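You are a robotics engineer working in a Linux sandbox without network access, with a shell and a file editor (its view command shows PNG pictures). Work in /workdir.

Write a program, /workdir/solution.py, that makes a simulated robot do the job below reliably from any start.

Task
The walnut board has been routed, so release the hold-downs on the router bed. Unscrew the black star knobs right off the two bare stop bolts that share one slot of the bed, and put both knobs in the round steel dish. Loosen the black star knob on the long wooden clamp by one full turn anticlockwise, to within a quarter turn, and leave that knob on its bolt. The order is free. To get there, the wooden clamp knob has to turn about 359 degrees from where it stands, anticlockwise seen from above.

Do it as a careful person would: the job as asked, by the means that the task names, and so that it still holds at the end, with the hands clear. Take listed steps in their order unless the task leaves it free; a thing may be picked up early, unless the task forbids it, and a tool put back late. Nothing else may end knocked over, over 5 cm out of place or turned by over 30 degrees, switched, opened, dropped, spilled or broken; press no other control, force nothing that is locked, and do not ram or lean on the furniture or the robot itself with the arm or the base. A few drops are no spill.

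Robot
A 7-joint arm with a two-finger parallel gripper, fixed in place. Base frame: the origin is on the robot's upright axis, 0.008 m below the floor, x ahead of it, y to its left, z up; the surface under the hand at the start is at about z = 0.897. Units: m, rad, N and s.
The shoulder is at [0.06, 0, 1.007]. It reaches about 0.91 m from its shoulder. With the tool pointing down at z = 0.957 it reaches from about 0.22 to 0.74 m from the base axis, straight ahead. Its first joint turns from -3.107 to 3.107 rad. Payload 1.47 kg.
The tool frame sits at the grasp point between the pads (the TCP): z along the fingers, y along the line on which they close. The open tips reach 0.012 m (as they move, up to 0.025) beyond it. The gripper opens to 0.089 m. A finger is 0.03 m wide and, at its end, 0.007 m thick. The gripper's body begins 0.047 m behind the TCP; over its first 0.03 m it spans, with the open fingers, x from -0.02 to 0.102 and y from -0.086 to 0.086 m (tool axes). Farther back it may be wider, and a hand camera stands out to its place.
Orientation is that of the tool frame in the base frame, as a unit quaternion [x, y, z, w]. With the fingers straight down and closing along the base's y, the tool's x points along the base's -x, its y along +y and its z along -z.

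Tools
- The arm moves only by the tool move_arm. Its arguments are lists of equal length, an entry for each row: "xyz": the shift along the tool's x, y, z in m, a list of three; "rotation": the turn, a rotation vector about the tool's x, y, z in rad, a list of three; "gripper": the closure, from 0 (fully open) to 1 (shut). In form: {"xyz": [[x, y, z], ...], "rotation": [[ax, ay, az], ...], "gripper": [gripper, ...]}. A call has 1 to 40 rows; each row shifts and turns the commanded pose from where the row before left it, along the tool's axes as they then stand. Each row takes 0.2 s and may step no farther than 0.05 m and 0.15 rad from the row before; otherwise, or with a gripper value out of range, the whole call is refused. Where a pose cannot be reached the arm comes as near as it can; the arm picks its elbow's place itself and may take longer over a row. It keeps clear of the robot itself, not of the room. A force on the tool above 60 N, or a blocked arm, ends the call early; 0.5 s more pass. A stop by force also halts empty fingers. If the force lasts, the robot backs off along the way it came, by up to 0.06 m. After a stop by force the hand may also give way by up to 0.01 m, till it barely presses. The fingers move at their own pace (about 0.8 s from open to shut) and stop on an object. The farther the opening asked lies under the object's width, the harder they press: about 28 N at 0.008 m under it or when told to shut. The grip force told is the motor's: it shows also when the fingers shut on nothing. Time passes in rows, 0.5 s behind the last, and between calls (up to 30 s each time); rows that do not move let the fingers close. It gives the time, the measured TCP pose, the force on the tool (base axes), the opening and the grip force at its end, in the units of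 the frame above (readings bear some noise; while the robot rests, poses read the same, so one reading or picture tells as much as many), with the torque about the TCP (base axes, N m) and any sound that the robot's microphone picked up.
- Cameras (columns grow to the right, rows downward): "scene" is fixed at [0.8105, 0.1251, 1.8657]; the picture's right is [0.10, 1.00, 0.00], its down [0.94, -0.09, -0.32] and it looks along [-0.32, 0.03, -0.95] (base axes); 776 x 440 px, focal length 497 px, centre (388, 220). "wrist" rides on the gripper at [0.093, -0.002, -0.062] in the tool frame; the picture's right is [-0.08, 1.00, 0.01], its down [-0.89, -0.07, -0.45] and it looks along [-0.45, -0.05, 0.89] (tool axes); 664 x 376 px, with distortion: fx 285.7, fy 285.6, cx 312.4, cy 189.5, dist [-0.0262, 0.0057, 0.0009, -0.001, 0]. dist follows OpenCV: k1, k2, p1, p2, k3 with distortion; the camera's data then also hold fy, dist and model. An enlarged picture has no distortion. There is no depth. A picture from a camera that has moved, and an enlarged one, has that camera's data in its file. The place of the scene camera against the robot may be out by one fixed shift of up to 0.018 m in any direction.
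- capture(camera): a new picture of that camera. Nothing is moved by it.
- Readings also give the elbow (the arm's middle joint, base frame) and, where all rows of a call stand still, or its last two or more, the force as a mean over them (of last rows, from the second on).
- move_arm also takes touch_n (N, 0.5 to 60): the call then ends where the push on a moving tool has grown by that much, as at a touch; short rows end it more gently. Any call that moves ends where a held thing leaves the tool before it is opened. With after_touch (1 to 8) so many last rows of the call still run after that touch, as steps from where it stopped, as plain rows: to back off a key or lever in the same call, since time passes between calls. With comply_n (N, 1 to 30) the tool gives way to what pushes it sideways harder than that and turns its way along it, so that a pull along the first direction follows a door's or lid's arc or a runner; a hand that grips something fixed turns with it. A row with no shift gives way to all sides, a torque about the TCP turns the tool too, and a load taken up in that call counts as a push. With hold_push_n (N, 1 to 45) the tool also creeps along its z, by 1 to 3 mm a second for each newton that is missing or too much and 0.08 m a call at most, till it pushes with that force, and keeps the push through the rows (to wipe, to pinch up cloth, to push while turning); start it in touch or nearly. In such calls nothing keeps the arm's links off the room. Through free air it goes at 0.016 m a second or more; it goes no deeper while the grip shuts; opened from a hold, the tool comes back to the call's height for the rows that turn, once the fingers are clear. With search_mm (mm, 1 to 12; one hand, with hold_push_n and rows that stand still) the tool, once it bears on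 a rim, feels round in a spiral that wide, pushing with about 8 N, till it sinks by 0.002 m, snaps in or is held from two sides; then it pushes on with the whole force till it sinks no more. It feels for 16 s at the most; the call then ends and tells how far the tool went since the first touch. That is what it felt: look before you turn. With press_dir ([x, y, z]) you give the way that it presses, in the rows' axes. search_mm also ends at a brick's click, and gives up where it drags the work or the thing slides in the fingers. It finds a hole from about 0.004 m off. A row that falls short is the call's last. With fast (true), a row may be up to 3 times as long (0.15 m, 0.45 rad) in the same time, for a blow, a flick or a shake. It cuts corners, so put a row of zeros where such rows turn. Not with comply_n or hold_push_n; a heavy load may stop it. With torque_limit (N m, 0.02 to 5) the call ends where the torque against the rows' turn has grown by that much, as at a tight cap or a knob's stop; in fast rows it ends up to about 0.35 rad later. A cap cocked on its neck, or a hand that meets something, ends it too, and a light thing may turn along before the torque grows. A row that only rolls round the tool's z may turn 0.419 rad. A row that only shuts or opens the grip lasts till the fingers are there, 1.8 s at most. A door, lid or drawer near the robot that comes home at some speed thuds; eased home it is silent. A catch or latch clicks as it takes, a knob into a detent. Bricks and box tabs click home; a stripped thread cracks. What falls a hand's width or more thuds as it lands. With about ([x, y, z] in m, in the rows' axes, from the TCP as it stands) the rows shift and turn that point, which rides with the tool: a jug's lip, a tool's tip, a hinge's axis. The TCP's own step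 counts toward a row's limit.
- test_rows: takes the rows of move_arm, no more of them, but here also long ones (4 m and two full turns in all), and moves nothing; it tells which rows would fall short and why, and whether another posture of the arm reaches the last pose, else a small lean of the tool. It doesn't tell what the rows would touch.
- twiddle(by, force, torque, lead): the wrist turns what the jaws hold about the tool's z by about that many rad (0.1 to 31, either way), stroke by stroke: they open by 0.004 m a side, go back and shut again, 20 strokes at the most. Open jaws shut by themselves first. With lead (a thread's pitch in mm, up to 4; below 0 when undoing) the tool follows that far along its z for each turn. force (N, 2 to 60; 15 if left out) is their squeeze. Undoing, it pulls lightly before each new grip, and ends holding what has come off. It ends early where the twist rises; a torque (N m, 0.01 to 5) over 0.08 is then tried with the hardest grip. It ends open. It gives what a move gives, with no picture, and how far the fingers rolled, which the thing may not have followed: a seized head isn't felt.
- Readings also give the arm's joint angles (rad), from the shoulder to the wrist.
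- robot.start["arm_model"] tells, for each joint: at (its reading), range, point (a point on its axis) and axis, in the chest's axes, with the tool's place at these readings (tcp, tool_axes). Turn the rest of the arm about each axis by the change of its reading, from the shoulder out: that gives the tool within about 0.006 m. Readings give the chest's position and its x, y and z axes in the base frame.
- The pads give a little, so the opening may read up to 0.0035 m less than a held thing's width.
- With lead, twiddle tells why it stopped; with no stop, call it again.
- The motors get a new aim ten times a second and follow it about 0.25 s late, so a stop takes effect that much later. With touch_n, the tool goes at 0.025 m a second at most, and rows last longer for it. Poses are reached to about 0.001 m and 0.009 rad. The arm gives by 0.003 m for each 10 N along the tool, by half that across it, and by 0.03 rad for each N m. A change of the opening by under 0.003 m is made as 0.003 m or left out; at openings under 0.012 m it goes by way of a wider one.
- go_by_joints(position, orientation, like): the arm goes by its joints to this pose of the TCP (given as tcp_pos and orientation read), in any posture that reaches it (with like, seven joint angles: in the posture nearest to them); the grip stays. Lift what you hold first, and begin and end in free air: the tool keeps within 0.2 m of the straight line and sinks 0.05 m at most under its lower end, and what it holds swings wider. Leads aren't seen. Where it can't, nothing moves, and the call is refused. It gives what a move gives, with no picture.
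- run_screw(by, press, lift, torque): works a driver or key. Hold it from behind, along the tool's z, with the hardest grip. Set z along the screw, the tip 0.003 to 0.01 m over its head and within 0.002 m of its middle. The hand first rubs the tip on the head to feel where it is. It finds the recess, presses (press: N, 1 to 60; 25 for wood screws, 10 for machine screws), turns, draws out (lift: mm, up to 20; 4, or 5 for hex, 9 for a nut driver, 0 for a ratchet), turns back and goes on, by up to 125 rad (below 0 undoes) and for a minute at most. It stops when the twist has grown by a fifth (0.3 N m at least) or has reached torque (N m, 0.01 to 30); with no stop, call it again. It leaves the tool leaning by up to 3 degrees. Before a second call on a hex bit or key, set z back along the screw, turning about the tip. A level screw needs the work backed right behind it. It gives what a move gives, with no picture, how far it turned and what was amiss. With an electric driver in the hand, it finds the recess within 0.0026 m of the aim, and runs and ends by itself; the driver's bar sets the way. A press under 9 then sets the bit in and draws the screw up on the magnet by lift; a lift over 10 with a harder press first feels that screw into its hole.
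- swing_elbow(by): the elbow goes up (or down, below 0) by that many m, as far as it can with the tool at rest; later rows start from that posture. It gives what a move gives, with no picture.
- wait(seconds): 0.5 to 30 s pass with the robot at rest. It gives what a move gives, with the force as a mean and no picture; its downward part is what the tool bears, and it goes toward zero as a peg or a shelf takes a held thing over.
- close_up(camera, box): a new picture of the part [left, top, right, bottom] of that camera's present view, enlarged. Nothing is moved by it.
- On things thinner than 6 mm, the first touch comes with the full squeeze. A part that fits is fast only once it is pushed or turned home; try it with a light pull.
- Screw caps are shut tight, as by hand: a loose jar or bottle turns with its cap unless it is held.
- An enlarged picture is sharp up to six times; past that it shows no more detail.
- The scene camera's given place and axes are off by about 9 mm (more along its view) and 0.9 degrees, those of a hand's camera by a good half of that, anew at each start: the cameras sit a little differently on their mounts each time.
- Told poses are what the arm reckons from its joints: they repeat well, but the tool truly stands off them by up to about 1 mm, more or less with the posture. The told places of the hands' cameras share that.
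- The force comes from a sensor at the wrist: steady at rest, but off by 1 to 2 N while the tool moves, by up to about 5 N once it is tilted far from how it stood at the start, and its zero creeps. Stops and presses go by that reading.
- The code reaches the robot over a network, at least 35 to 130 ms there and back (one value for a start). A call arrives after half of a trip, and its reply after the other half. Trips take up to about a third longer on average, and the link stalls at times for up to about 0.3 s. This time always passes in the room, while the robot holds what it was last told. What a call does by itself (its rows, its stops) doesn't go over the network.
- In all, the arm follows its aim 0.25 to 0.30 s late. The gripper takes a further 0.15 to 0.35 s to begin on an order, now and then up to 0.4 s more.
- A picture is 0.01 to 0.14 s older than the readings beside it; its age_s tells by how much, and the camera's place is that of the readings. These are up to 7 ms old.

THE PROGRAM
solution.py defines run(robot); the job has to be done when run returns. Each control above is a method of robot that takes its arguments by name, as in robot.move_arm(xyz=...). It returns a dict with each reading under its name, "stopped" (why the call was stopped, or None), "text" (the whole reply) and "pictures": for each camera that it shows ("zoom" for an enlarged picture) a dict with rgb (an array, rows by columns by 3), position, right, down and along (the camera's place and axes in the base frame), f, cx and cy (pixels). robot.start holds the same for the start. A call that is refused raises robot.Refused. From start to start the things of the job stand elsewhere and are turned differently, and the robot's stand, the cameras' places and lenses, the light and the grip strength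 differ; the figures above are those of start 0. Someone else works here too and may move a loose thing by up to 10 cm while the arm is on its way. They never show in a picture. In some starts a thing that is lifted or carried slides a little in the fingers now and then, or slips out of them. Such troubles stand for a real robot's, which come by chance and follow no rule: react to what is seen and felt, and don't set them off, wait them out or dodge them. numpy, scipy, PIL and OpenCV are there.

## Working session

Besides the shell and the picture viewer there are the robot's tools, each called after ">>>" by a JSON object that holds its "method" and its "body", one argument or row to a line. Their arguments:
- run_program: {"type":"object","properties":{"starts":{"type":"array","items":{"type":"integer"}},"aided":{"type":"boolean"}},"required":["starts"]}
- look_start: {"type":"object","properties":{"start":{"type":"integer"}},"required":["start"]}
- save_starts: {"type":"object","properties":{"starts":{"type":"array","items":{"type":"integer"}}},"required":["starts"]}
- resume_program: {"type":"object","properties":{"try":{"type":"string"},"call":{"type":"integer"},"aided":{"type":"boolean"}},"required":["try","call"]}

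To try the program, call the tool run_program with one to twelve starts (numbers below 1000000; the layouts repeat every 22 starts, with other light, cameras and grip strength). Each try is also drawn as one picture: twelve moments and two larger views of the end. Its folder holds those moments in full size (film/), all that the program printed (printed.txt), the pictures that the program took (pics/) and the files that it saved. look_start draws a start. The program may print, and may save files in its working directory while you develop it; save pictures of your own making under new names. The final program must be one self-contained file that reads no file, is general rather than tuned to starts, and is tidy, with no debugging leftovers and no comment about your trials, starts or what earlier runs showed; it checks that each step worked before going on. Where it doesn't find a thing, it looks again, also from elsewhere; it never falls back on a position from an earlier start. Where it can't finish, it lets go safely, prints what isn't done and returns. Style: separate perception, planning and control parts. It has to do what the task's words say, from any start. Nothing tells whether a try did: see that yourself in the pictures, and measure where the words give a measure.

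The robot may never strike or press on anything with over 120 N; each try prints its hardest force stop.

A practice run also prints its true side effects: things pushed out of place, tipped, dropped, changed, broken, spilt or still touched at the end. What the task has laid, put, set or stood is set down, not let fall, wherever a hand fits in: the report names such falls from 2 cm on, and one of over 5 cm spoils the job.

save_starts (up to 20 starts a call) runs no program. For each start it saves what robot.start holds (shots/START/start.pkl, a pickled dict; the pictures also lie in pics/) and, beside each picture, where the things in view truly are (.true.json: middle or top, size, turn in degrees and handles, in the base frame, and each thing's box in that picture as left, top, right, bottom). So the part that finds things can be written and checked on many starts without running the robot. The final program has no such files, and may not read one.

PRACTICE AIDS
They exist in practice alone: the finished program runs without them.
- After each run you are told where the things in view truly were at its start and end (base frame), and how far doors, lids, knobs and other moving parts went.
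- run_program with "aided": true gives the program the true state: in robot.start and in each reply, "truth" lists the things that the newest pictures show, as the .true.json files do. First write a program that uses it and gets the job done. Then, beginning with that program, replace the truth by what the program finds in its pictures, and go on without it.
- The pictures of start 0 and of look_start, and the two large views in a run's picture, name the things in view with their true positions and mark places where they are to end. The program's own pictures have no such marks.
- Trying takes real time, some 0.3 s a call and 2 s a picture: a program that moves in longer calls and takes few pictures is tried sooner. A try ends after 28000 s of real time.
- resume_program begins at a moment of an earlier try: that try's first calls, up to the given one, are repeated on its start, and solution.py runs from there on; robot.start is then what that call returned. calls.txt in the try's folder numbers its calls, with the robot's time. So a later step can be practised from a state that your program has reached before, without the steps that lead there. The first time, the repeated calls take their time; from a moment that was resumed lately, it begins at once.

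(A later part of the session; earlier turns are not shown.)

View /workdir/runs/031_start1014/film.png

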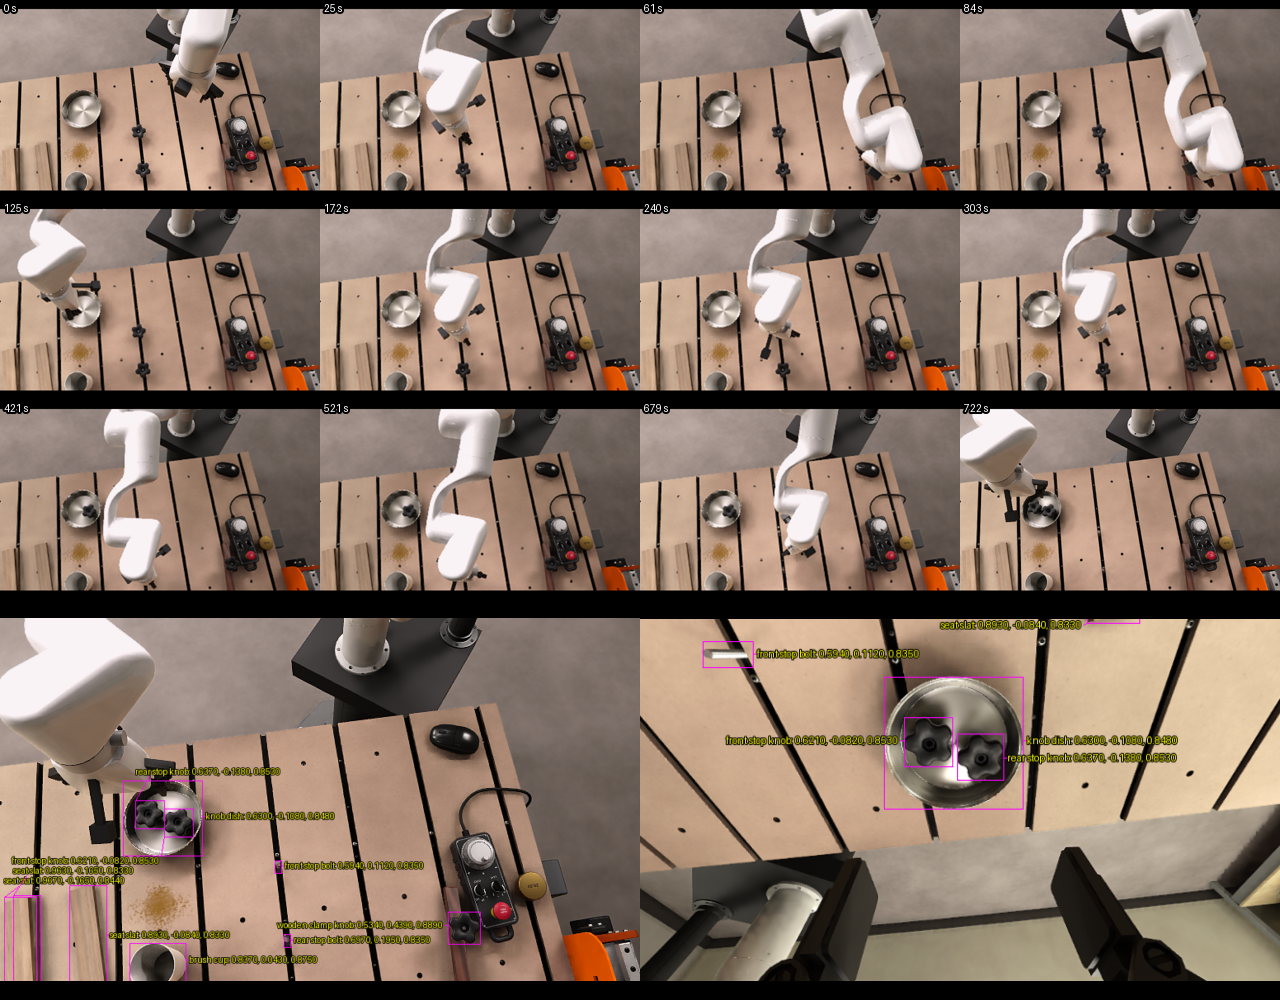

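View /workdir/runs/031_start1015/film.png

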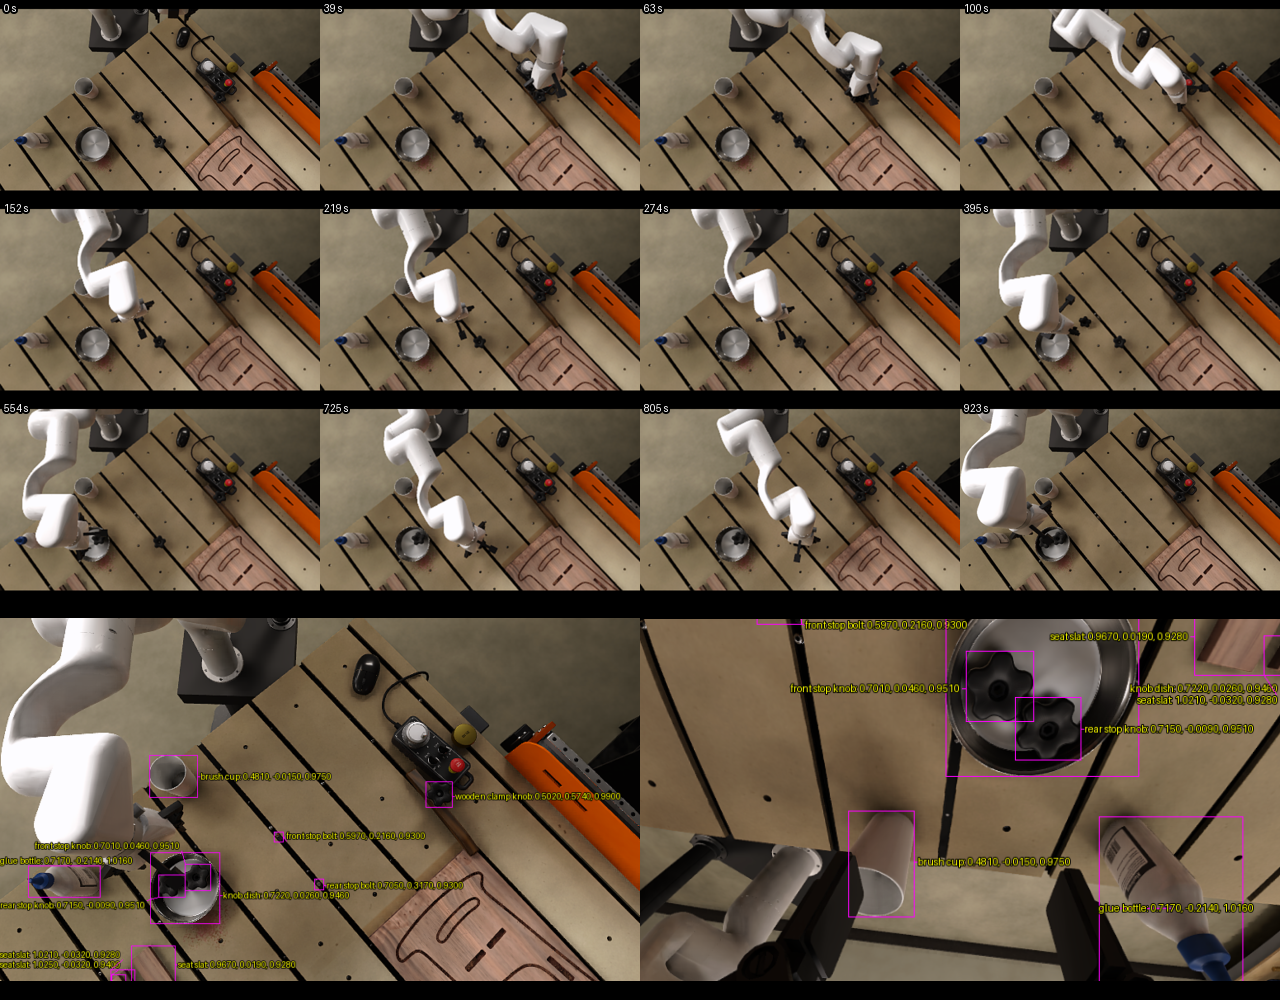

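>>> {"method": "run_program", "body": {
  "starts": [1016,1017,1018,1019,1020,1021,1022]
}}

```text
start 1016: the program ran to its end; ended at 647 s after 329 calls; force stops 0; side effects: none; picture: runs/032_start1016/film.png
truly, at the start (base frame, m): front stop bolt middle [0.547, 0.179, 0.814], slid to -0.4188 (shut -0.426, open 0.891); knob dish middle [0.61, -0.02, 0.826], turned -166.0 degrees; rear stop bolt middle [0.644, 0.263, 0.814], slid to -0.577 (shut -0.713, open 0.604); wooden clamp knob middle [0.475, 0.492, 0.865], turned to -129.2 degrees (shut -180.0, open 1800.0); jog wheel middle [0.348, 0.459, 0.852], turned to 0.0 degrees (shut 0.0, open 360.0); step selector dial middle [0.4, 0.491, 0.853], turned to 0.0 degrees (shut -35.0, open 35.0); axis selector dial middle [0.377, 0.512, 0.853], turned to -15.0 degrees (shut -45.0, open 45.0); emergency stop button middle [0.417, 0.531, 0.861], slid to 0.0 (shut 0.0, open 0.004); jog pendant middle [0.383, 0.496, 0.825], turned -44.0 degrees; primary mouse button middle [0.235, 0.336, 0.827], slid to -0.0 (shut 0.0, open 0.001); secondary mouse button middle [0.216, 0.323, 0.827], slid to -0.0 (shut 0.0, open 0.001); computer mouse middle [0.211, 0.35, 0.823], turned -56.0 degrees; brass setting block middle [0.338, 0.567, 0.816], turned -49.0 degrees; wooden clamp arm middle [0.495, 0.506, 0.823], turned to 0.0 degrees (shut 0.0, open 80.0); front stop knob middle [0.547, 0.18, 0.832], turned -49.0 degrees; rear stop knob middle [0.645, 0.263, 0.832], turned -49.0 degrees
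truly, at the end (base frame, m): front stop bolt middle [0.548, 0.179, 0.814], slid to -0.4186 (shut -0.426, open 0.891); knob dish middle [0.61, -0.02, 0.826], turned -166.0 degrees; rear stop bolt middle [0.644, 0.263, 0.814], slid to -0.5771 (shut -0.713, open 0.604); wooden clamp knob middle [0.476, 0.492, 0.867], turned to 230.7 degrees (shut -180.0, open 1800.0); rear stop knob middle [0.62, -0.043, 0.831], turned 13.0 degrees; front stop knob middle [0.598, 0.006, 0.831], turned 20.0 degrees; mineral spirits middle [0.763, -0.205, 0.92], turned -128.0 degrees; seat slat middle [0.836, 0.018, 0.812], turned 25.0 degrees; brush cup middle [0.822, 0.128, 0.854], turned -132.0 degrees; seat slat middle [0.891, -0.043, 0.823], turned 42.0 degrees; seat slat middle [0.887, -0.043, 0.812], turned 39.0 degrees; spiral bit middle [0.884, -0.163, 0.813], turned -93.0 degrees
truly, parts that move: front stop bolt slides from -426 (shut) to 891 (open) mm: -418.8 at the start, -420 to -417.4 on the way, -418.6 at the end; rear stop bolt slides from -713 (shut) to 604 (open) mm: -577 at the start, -577.8 to -576.1 on the way, -577.1 at the end; wooden clamp knob turns from -180 (shut) to 1800 (open) degrees: -129.2 at the start, -129.2 to 230.7 on the way, 230.7 at the end; jog wheel turns from 0 (shut) to 360 (open) degrees: 0 at the start, 0 to 0 on the way, 0 at the end; step selector dial turns from -35 (shut) to 35 (open) degrees: 0 at the start, 0 to 0 on the way, 0 at the end; axis selector dial turns from -45 (shut) to 45 (open) degrees: -15 at the start, -15 to -15 on the way, -15 at the end; emergency stop button slides from 0 (shut) to 4 (open) mm: 0 at the start, 0 to 0 on the way, 0 at the end; primary mouse button slides from 0 (shut) to 1 (open) mm: -0 at the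 start, -0 to -0 on the way, -0 at the end
Done: the clamp is loosened by one turn and both stop knobs are in the dish.

start 1017: the program ran to its end; ended at 647 s after 329 calls; force stops 0; side effects: none; picture: runs/032_start1017/film.png
truly, at the start (base frame, m): front stop bolt middle [0.503, 0.273, 0.833], slid to -0.4305 (shut -0.438, open 0.916); knob dish middle [0.585, 0.113, 0.844], turned -168.0 degrees; rear stop bolt middle [0.585, 0.376, 0.833], slid to -0.5932 (shut -0.733, open 0.621); wooden clamp knob middle [0.373, 0.577, 0.885], turned to -128.2 degrees (shut -180.0, open 1800.0); glue bottle middle [0.605, -0.055, 0.909], turned -36.0 degrees; front stop knob middle [0.502, 0.274, 0.851], turned -38.0 degrees; lid middle [0.708, 0.282, 1.051], turned 89.0 degrees; mineral spirits middle [0.708, 0.282, 0.942], turned 89.0 degrees; rear stop knob middle [0.586, 0.376, 0.851], turned -38.0 degrees
truly, at the end (base frame, m): front stop bolt middle [0.504, 0.273, 0.833], slid to -0.4302 (shut -0.438, open 0.916); knob dish middle [0.585, 0.113, 0.844], turned -168.0 degrees; rear stop bolt middle [0.585, 0.376, 0.833], slid to -0.593 (shut -0.733, open 0.621); wooden clamp knob middle [0.373, 0.576, 0.887], turned to 232.0 degrees (shut -180.0, open 1800.0); rear stop knob middle [0.601, 0.091, 0.85], turned 27.0 degrees; front stop knob middle [0.566, 0.135, 0.85], turned 34.0 degrees; lid middle [0.708, 0.282, 1.051], turned 89.0 degrees; glue bottle middle [0.605, -0.055, 0.909], turned -36.0 degrees; mineral spirits middle [0.708, 0.282, 0.942], turned 89.0 degrees; brush cup middle [0.757, -0.01, 0.873], turned 179.0 degrees; seat slat middle [0.854, 0.168, 0.831], turned 60.0 degrees; eraser middle [0.798,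 0.343, 0.831], turned -24.0 degrees; seat slat middle [0.925, 0.108, 0.842], turned 55.0 degrees; seat slat middle [0.921, 0.107, 0.831], turned 52.0 degrees; spiral bit middle [0.932, -0.093, 0.831], turned 30.0 degrees; wood chisel middle [0.862, 0.415, 0.836], turned -100.0 degrees
truly, parts that move: front stop bolt slides from -438 (shut) to 916 (open) mm: -430.5 at the start, -432.2 to -428.9 on the way, -430.2 at the end; rear stop bolt slides from -733 (shut) to 621 (open) mm: -593.2 at the start, -594.1 to -592.2 on the way, -593 at the end; wooden clamp knob turns from -180 (shut) to 1800 (open) degrees: -128.2 at the start, -128.2 to 232 on the way, 232 at the end; jog wheel turns from 0 (shut) to 360 (open) degrees: 0 at the start, 0 to 0 on the way, 0 at the end; primary mouse button slides from 0 (shut) to 1 (open) mm: -0 at the start, -0 to -0 on the way, -0 at the end; secondary mouse button slides from 0 (shut) to 1 (open) mm: -0 at the start, -0 to -0 on the way, -0 at the end; step selector dial turns from -35 (shut) to 35 (open) degrees: 0 at the start, 0 to 0 on the way, 0 at the end; axis selector dial turns from -45 (shut) to 45 (open) degrees: -15 at the start, -15 to -15 on the way, -15 at the end
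Done: the clamp is loosened by one turn and both stop knobs are in the dish.

start 1018: the program ran to its end; ended at 649 s after 327 calls; force stops 0; side effects: none; picture: runs/032_start1018/film.png
truly, at the start (base frame, m): front stop bolt middle [0.584, 0.203, 0.836], slid to -0.4348 (shut -0.443, open 0.925); knob dish middle [0.581, -0.017, 0.85], turned -50.0 degrees; rear stop bolt middle [0.668, 0.306, 0.836], slid to -0.5991 (shut -0.74, open 0.627); wooden clamp knob middle [0.456, 0.511, 0.889], turned to -128.2 degrees (shut -180.0, open 1800.0); primary mouse button middle [0.212, 0.255, 0.85], slid to -0.0 (shut 0.0, open 0.001); scroll wheel middle [0.2, 0.251, 0.85], turned to 0.0 degrees (shut 0.0, open 360.0); secondary mouse button middle [0.188, 0.248, 0.85], slid to -0.0 (shut 0.0, open 0.001); computer mouse middle [0.192, 0.276, 0.846], turned -72.0 degrees; front stop knob middle [0.583, 0.204, 0.855], turned -39.0 degrees; jog wheel middle [0.331, 0.455, 0.876], turned to 0.0 degrees (shut 0.0, open 360.0); step selector dial middle [0.379, 0.497, 0.876], turned to 0.0 degrees (shut -35.0, open 35.0); jog pendant middle [0.361, 0.499, 0.847], turned -34.0 degrees; axis selector dial middle [0.352, 0.515, 0.876], turned to -15.0 degrees (shut -45.0, open 45.0); rear stop knob middle [0.669, 0.306, 0.855], turned -39.0 degrees; emergency stop button middle [0.389, 0.541, 0.885], slid to 0.0 (shut 0.0, open 0.004)
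truly, at the end (base frame, m): front stop bolt middle [0.584, 0.203, 0.836], slid to -0.4351 (shut -0.443, open 0.925); knob dish middle [0.581, -0.017, 0.85], turned -50.0 degrees; rear stop bolt middle [0.668, 0.306, 0.836], slid to -0.5998 (shut -0.74, open 0.627); wooden clamp knob middle [0.456, 0.511, 0.891], turned to 232.5 degrees (shut -180.0, open 1800.0); rear stop knob middle [0.581, -0.047, 0.855], turned 28.0 degrees; front stop knob middle [0.577, 0.01, 0.855], turned 37.0 degrees
truly, parts that move: front stop bolt slides from -443 (shut) to 925 (open) mm: -434.8 at the start, -436 to -434.1 on the way, -435.1 at the end; rear stop bolt slides from -740 (shut) to 627 (open) mm: -599.1 at the start, -600.3 to -598.7 on the way, -599.8 at the end; wooden clamp knob turns from -180 (shut) to 1800 (open) degrees: -128.2 at the start, -128.2 to 232.5 on the way, 232.5 at the end; primary mouse button slides from 0 (shut) to 1 (open) mm: -0 at the start, -0 to -0 on the way, -0 at the end; scroll wheel turns from 0 (shut) to 360 (open) degrees: 0 at the start, 0 to 0 on the way, 0 at the end; secondary mouse button slides from 0 (shut) to 1 (open) mm: -0 at the start, -0 to -0 on the way, -0 at the end; jog wheel turns from 0 (shut) to 360 (open) degrees: 0 at the start, 0 to 0 on the way, 0 at the end; step selector dial turns from -35 (shut) to 35 (open) degrees: 0 at the start, 0 to 0 on the way, 0 at the end
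Done: the clamp is loosened by one turn and both stop knobs are in the dish.

start 1019: the program ran to its end; ended at 658 s after 342 calls; force stops 0; side effects: none; picture: runs/032_start1019/film.png
truly, at the start (base frame, m): front stop bolt middle [0.541, 0.212, 0.899], slid to -0.4643 (shut -0.473, open 0.987); knob dish middle [0.577, -0.029, 0.913], turned 160.0 degrees; wooden clamp knob middle [0.477, 0.563, 0.955], turned to -127.2 degrees (shut -180.0, open 1800.0); front stop knob middle [0.54, 0.213, 0.918], turned -51.0 degrees; primary mouse button middle [0.182, 0.357, 0.913], slid to -0.0 (shut 0.0, open 0.002)
truly, at the end (base frame, m): front stop bolt middle [0.541, 0.212, 0.899], slid to -0.4642 (shut -0.473, open 0.987); knob dish middle [0.577, -0.029, 0.913], turned 160.0 degrees; rear stop bolt middle [0.652, 0.301, 0.899], slid to -0.6399 (shut -0.79, open 0.67); wooden clamp knob middle [0.476, 0.562, 0.957], turned to 232.2 degrees (shut -180.0, open 1800.0); rear stop knob middle [0.583, -0.058, 0.918], turned 2.0 degrees; front stop knob middle [0.57, 0.0, 0.918], turned 10.0 degrees; brush cup middle [0.674, -0.228, 0.942], turned 26.0 degrees; glue bottle middle [0.785, 0.132, 0.981], turned -136.0 degrees; seat slat middle [0.863, -0.012, 0.897], turned 41.0 degrees; seat slat middle [0.911, -0.051, 0.909], turned 40.0 degrees; seat slat middle [0.907, -0.05, 0.897], turned 37.0 degrees
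truly, parts that move: front stop bolt slides from -473 (shut) to 987 (open) mm: -464.3 at the start, -465.4 to -463.8 on the way, -464.2 at the end; wooden clamp knob turns from -180 (shut) to 1800 (open) degrees: -127.2 at the start, -127.2 to 232.6 on the way, 232.2 at the end; primary mouse button slides from 0 (shut) to 2 (open) mm: -0 at the start, -0 to -0 on the way, -0 at the end; rear stop bolt slides from -790 (shut) to 670 (open) mm: -639.7 at the start, -640.6 to -638.8 on the way, -639.9 at the end; jog wheel turns from 0 (shut) to 360 (open) degrees: 0 at the start, 0 to 0 on the way, 0 at the end; secondary mouse button slides from 0 (shut) to 2 (open) mm: -0 at the start, -0 to -0 on the way, -0 at the end; step selector dial turns from -35 (shut) to 35 (open) degrees: 0 at the start, 0 to 0 on the way, 0 at the end; axis selector dial turns from -45 (shut) to 45 (open) degrees: -15 at the start, -15 to -15 on the way, -15 at the end
Done: the clamp is loosened by one turn and both stop knobs are in the dish.

start 1020: the program ran to its end; ended at 646 s after 333 calls; force stops 0; side effects: none; picture: runs/032_start1020/film.png
truly, at the start (base frame, m): front stop bolt middle [0.502, 0.26, 0.816], slid to -0.4268 (shut -0.434, open 0.908); knob dish middle [0.526, 0.097, 0.831], turned 9.0 degrees; rear stop bolt middle [0.597, 0.349, 0.816], slid to -0.588 (shut -0.726, open 0.616); wooden clamp knob middle [0.418, 0.577, 0.868], turned to -129.1 degrees (shut -180.0, open 1800.0); jog wheel middle [0.29, 0.539, 0.855], turned to 0.0 degrees (shut 0.0, open 360.0); step selector dial middle [0.341, 0.573, 0.856], turned to 0.0 degrees (shut -35.0, open 35.0); axis selector dial middle [0.318, 0.594, 0.856], turned to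 -15.0 degrees (shut -45.0, open 45.0); jog pendant middle [0.324, 0.578, 0.827], turned -42.0 degrees; emergency stop button middle [0.358, 0.615, 0.864], slid to 0.0 (shut 0.0, open 0.004); front stop knob middle [0.501, 0.261, 0.834], turned -47.0 degrees; wooden clamp arm middle [0.438, 0.591, 0.826], turned to 0.0 degrees (shut 0.0, open 80.0); rear stop knob middle [0.598, 0.349, 0.834], turned -47.0 degrees; brass setting block middle [0.276, 0.649, 0.819], turned -47.0 degrees; brush cup middle [0.697, 0.232, 0.857], turned -93.0 degrees; pendant cord middle [0.164, 0.594, 0.679]
truly, at the end (base frame, m): front stop bolt middle [0.503, 0.261, 0.816], slid to -0.4254 (shut -0.434, open 0.908); knob dish middle [0.526, 0.097, 0.831], turned 9.0 degrees; rear stop bolt middle [0.597, 0.349, 0.816], slid to -0.5885 (shut -0.726, open 0.616); wooden clamp knob middle [0.418, 0.577, 0.87], turned to 231.0 degrees (shut -180.0, open 1800.0); front stop knob middle [0.517, 0.121, 0.835], turned 15.0 degrees; rear stop knob middle [0.535, 0.07, 0.835], turned 7.0 degrees; brush cup middle [0.697, 0.232, 0.857], turned -93.0 degrees; seat slat middle [0.767, 0.074, 0.815], turned 56.0 degrees; seat slat middle [0.881, 0.052, 0.825], turned 62.0 degrees; seat slat middle [0.877, 0.051, 0.815], turned 59.0 degrees; spiral bit middle [0.841, -0.129, 0.815], turned -105.0 degrees
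truly, parts that move: front stop bolt slides from -434 (shut) to 908 (open) mm: -426.8 at the start, -428.6 to -425.2 on the way, -425.4 at the end; rear stop bolt slides from -726 (shut) to 616 (open) mm: -588 at the start, -588.9 to -587.2 on the way, -588.5 at the end; wooden clamp knob turns from -180 (shut) to 1800 (open) degrees: -129.1 at the start, -129.1 to 231.1 on the way, 231 at the end; jog wheel turns from 0 (shut) to 360 (open) degrees: 0 at the start, 0 to 0 on the way, 0 at the end; step selector dial turns from -35 (shut) to 35 (open) degrees: 0 at the start, 0 to 0 on the way, 0 at the end; axis selector dial turns from -45 (shut) to 45 (open) degrees: -15 at the start, -15 to -15 on the way, -15 at the end; emergency stop button slides from 0 (shut) to 4 (open) mm: 0 at the start, 0 to 0 on the way, 0 at the end; wooden clamp arm turns from 0 (shut) to 80 (open) degrees: 0 at the start, 0 to 0 on the way, 0 at the end
Done: the clamp is loosened by one turn and both stop knobs are in the dish.

start 1021: the program ran to its end; ended at 654 s after 329 calls; force stops 0; side effects: none; picture: runs/032_start1021/film.png
truly, at the start (base frame, m): front stop bolt middle [0.539, 0.271, 0.829], slid to -0.4352 (shut -0.443, open 0.926); knob dish middle [0.585, 0.048, 0.841], turned -127.0 degrees; rear stop bolt middle [0.621, 0.375, 0.829], slid to -0.5996 (shut -0.741, open 0.628); wooden clamp knob middle [0.407, 0.578, 0.882], turned to -128.9 degrees (shut -180.0, open 1800.0); jog wheel middle [0.282, 0.52, 0.869], turned to 0.0 degrees (shut 0.0, open 360.0); primary mouse button middle [0.13, 0.333, 0.843], slid to -0.0 (shut 0.0, open 0.001); step selector dial middle [0.33, 0.563, 0.869], turned to 0.0 degrees (shut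 -35.0, open 35.0); computer mouse middle [0.115, 0.358, 0.839], turned -85.0 degrees; front stop knob middle [0.538, 0.272, 0.848], turned -38.0 degrees; axis selector dial middle [0.303, 0.58, 0.869], turned to -15.0 degrees (shut -45.0, open 45.0); jog pendant middle [0.312, 0.565, 0.84], turned -33.0 degrees; emergency stop button middle [0.34, 0.607, 0.878], slid to 0.0 (shut 0.0, open 0.004); wooden clamp arm middle [0.424, 0.595, 0.839], turned to 0.0 degrees (shut 0.0, open 80.0); rear stop knob middle [0.622, 0.376, 0.848], turned -38.0 degrees; brass setting block middle [0.252, 0.629, 0.831], turned -38.0 degrees
truly, at the end (base frame, m): front stop bolt middle [0.539, 0.271, 0.829], slid to -0.4349 (shut -0.443, open 0.926); knob dish middle [0.585, 0.048, 0.841], turned -127.0 degrees; rear stop bolt middle [0.621, 0.375, 0.829], slid to -0.5997 (shut -0.741, open 0.628); wooden clamp knob middle [0.407, 0.578, 0.884], turned to 231.6 degrees (shut -180.0, open 1800.0); rear stop knob middle [0.596, 0.022, 0.847], turned 11.0 degrees; front stop knob middle [0.575, 0.073, 0.847], turned 18.0 degrees; mineral spirits middle [0.776, -0.027, 0.939], turned 13.0 degrees
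truly, parts that move: front stop bolt slides from -443 (shut) to 926 (open) mm: -435.2 at the start, -436.3 to -434.2 on the way, -434.9 at the end; rear stop bolt slides from -741 (shut) to 628 (open) mm: -599.6 at the start, -600.3 to -599.1 on the way, -599.7 at the end; wooden clamp knob turns from -180 (shut) to 1800 (open) degrees: -128.9 at the start, -128.9 to 231.6 on the way, 231.6 at the end; jog wheel turns from 0 (shut) to 360 (open) degrees: 0 at the start, 0 to 0 on the way, 0 at the end; primary mouse button slides from 0 (shut) to 1 (open) mm: -0 at the start, -0 to -0 on the way, -0 at the end; step selector dial turns from -35 (shut) to 35 (open) degrees: 0 at the start, 0 to 0 on the way, 0 at the end; axis selector dial turns from -45 (shut) to 45 (open) degrees: -15 at the start, -15 to -15 on the way, -15 at the end; emergency stop button slides from 0 (shut) to 4 (open) mm: 0 at the start, 0 to 0 on the way, 0 at the end
Done: the clamp is loosened by one turn and both stop knobs are in the dish.

start 1022: the program ran to its end; ended at 778 s after 430 calls; force stops 0; side effects: none; picture: runs/032_start1022/film.png
truly, at the start (base frame, m): front stop bolt middle [0.259, -0.489, 0.929], slid to -0.4828 (shut -0.491, open 1.027); knob dish middle [0.049, -0.425, 0.943], turned 31.0 degrees; rear stop bolt middle [0.35, -0.605, 0.929], slid to -0.6653 (shut -0.822, open 0.696); wooden clamp knob middle [0.624, -0.426, 0.988], turned to -126.6 degrees (shut -180.0, open 1800.0); primary mouse button middle [0.462, -0.134, 0.944], slid to -0.0 (shut 0.0, open 0.002); scroll wheel middle [0.452, -0.126, 0.944], turned to 0.0 degrees (shut 0.0, open 360.0); secondary mouse button middle [0.442, -0.117, 0.944], slid to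 -0.0 (shut 0.0, open 0.002); jog wheel middle [0.594, -0.277, 0.973], turned to 0.0 degrees (shut 0.0, open 360.0); computer mouse middle [0.471, -0.104, 0.939], turned -130.0 degrees; front stop knob middle [0.26, -0.488, 0.949], turned -142.0 degrees; step selector dial middle [0.628, -0.339, 0.973], turned to 0.0 degrees (shut -35.0, open 35.0); jog pendant middle [0.634, -0.32, 0.941], turned -137.0 degrees; axis selector dial middle [0.653, -0.315, 0.973], turned to -15.0 degrees (shut -45.0, open 45.0); emergency stop button middle [0.673, -0.361, 0.982], slid to 0.0 (shut 0.0, open 0.005); rear stop knob middle [0.35, -0.606, 0.949], turned -142.0 degrees; wooden clamp arm middle [0.638, -0.449, 0.939], turned to 0.0 degrees (shut 0.0, open 80.0)
truly, at the end (base frame, m): front stop bolt middle [0.259, -0.49, 0.929], slid to -0.4825 (shut -0.491, open 1.027); knob dish middle [0.049, -0.425, 0.943], turned 31.0 degrees; rear stop bolt middle [0.35, -0.605, 0.929], slid to -0.6657 (shut -0.822, open 0.696); wooden clamp knob middle [0.624, -0.425, 0.989], turned to 233.5 degrees (shut -180.0, open 1800.0); rear stop knob middle [0.018, -0.422, 0.949], turned -71.0 degrees; front stop knob middle [0.079, -0.427, 0.949], turned -100.0 degrees; mineral spirits middle [0.079, -0.648, 1.051], turned 9.0 degrees
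truly, parts that move: front stop bolt slides from -491 (shut) to 1027 (open) mm: -482.8 at the start, -483.1 to -481.4 on the way, -482.5 at the end; rear stop bolt slides from -822 (shut) to 696 (open) mm: -665.3 at the start, -666.5 to -665.1 on the way, -665.7 at the end; wooden clamp knob turns from -180 (shut) to 1800 (open) degrees: -126.6 at the start, -126.6 to 233.5 on the way, 233.5 at the end; primary mouse button slides from 0 (shut) to 2 (open) mm: -0 at the start, -0 to -0 on the way, -0 at the end; scroll wheel turns from 0 (shut) to 360 (open) degrees: 0 at the start, 0 to 0 on the way, 0 at the end; secondary mouse button slides from 0 (shut) to 2 (open) mm: -0 at the start, -0 to -0 on the way, -0 at the end; jog wheel turns from 0 (shut) to 360 (open) degrees: 0 at the start, 0 to 0 on the way, 0 at the end; step selector dial turns from -35 (shut) to 35 (open) degrees: 0 at the start, 0 to 0 on the way, 0 at the end
Done: the clamp is loosened by one turn and both stop knobs are in the dish.
```

```bash
cd /workdir; md5sum solution.py; grep -nE "open\(|truth|imwrite|\.save\(|pickle|TODO|debug|start ?[0-9]|trial" solution.py; grep -n "^import\|^from\|^# ---\|^# ===" solution.py; sed -n 1,40p solution.py
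```

```text
b6e66000d6656a8070612006e0005a10  solution.py
12:from dataclasses import dataclass, replace
13:from functools import lru_cache
14:from itertools import combinations, islice, product
16:import cv2
17:import numpy as np
18:from scipy.spatial.transform import Rotation
56:# ======================================================================
58:# ======================================================================
498:# ======================================================================
500:# ======================================================================
784:# ======================================================================
786:# ======================================================================
"""Release the hold-downs on a router bed.

The star knobs of the two stop bolts are unscrewed and set down in the steel
dish, and the star knob of the wooden clamp is loosened by one turn.

  Perception  matches the outlines of knobs and dish in pictures and places them in space.
  Planning    chooses hand poses that are within reach and clear of other things.
  Control     drives the arm and the cameras, and checks each step of the job.

Units are m, rad and N, in the robot's base frame.
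"""
from dataclasses import dataclass, replace
from functools import lru_cache
from itertools import combinations, islice, product

import cv2
import numpy as np
from scipy.spatial.transform import Rotation

DEG = np.pi / 180
TURN = 2 * np.pi
LOBE = TURN / 5
UP = np.array([0.0, 0.0, 1.0])


class Trouble(Exception):
    """A step did not work."""


def level(angle):
    """The level unit vector(s) at this angle from the base's x."""
    return np.stack([np.cos(angle), np.sin(angle), np.zeros_like(angle)], -1)


def bearing(vector):
    return float(np.arctan2(vector[1], vector[0]))


def span(vector):
    """The length of the vector(s) as seen from above."""
```

```bash
cd /workdir; ls runs/032_start1022; head -c 1200 runs/032_start1022/calls.txt; echo; for d in runs/03[0-2]_start10*; do echo "$d calls=$(wc -l < $d/calls.txt) left=$(grep -ci 'left the tool' $d/calls.txt) thud=$(grep -ci 'thud' $d/calls.txt) pics=$(ls $d/pics | grep -c png) | $(wc -l < $d/printed.txt)"; done
```

```text
calls.txt
film
film.png
pics
printed.txt
solution.py
1 4.1 s move_arm
2 7.8 s go_by_joints
3 7.9 s capture
4 10.5 s move_arm
5 10.6 s capture
6 13.3 s move_arm
7 13.4 s capture
8 15.9 s go_by_joints
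9 16.0 s capture
10 17.9 s go_by_joints
11 18.0 s capture
12 23.1 s move_arm
13 24.1 s move_arm
14 24.2 s close_up
15 28.8 s move_arm
16 28.9 s close_up
17 30.3 s move_arm
18 30.4 s close_up
19 33.3 s move_arm
20 33.4 s close_up
21 36.4 s move_arm
22 36.5 s close_up
23 41.0 s move_arm
24 42.1 s move_arm
25 42.2 s close_up
26 45.0 s move_arm
27 45.1 s close_up
28 46.6 s move_arm
29 46.7 s close_up
30 48.7 s move_arm
31 48.8 s close_up
32 50.8 s move_arm
33 50.9 s close_up
34 52.2 s move_arm
35 54.5 s move_arm
36 56.2 s move_arm
37 58.4 s move_arm
38 59.9 s move_arm
39 61.0 s move_arm
40 61.1 s close_up
41 64.0 s move_arm
42 66.1 s move_arm
43 67.7 s move_arm
44 70.2 s move_arm
45 71.6 s move_arm
46 72.9 s move_arm
47 73.0 s close_up
48 74.9 s move_arm
49 77.2 s move_arm
50 78.2 s move_arm
51 80.5 s move_arm
52 81.9 s move_arm
53 83.2 s move_arm
54 83.3 s close_up
55 86.2 s move_arm
56 88.4 s move_arm
57 90.1 s move_arm
58 92.5 s move_arm
59 94.2 s move_arm
60 95.4 s move_arm
61 95.5 s close_up
62 97.5 s move_arm
63 99.7 s move_arm
64 101.4
runs/030_start1001 calls=426 left=0 thud=0 pics=78 | 1
runs/030_start1002 calls=336 left=0 thud=0 pics=69 | 1
runs/030_start1003 calls=333 left=0 thud=0 pics=66 | 1
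runs/030_start1004 calls=330 left=0 thud=0 pics=66 | 1
runs/030_start1005 calls=334 left=0 thud=0 pics=67 | 1
runs/030_start1006 calls=330 left=0 thud=0 pics=67 | 1
runs/030_start1007 calls=331 left=0 thud=0 pics=66 | 1
runs/030_start1008 calls=326 left=0 thud=0 pics=66 | 1
runs/031_start1009 calls=373 left=0 thud=0 pics=81 | 1
runs/031_start1010 calls=327 left=0 thud=0 pics=67 | 1
runs/031_start1011 calls=326 left=0 thud=0 pics=65 | 1
runs/031_start1012 calls=407 left=0 thud=0 pics=75 | 1
runs/031_start1013 calls=330 left=0 thud=0 pics=67 | 1
runs/031_start1014 calls=354 left=0 thud=0 pics=76 | 2
runs/031_start1015 calls=480 left=0 thud=0 pics=98 | 2
runs/032_start1016 calls=329 left=0 thud=0 pics=67 | 1
runs/032_start1017 calls=329 left=0 thud=0 pics=66 | 1
runs/032_start1018 calls=327 left=0 thud=0 pics=66 | 1
runs/032_start1019 calls=342 left=0 thud=0 pics=68 | 1
runs/032_start1020 calls=333 left=0 thud=0 pics=67 | 1
runs/032_start1021 calls=329 left=0 thud=0 pics=68 | 1
runs/032_start1022 calls=428 left=0 thud=0 pics=78 | 1
```

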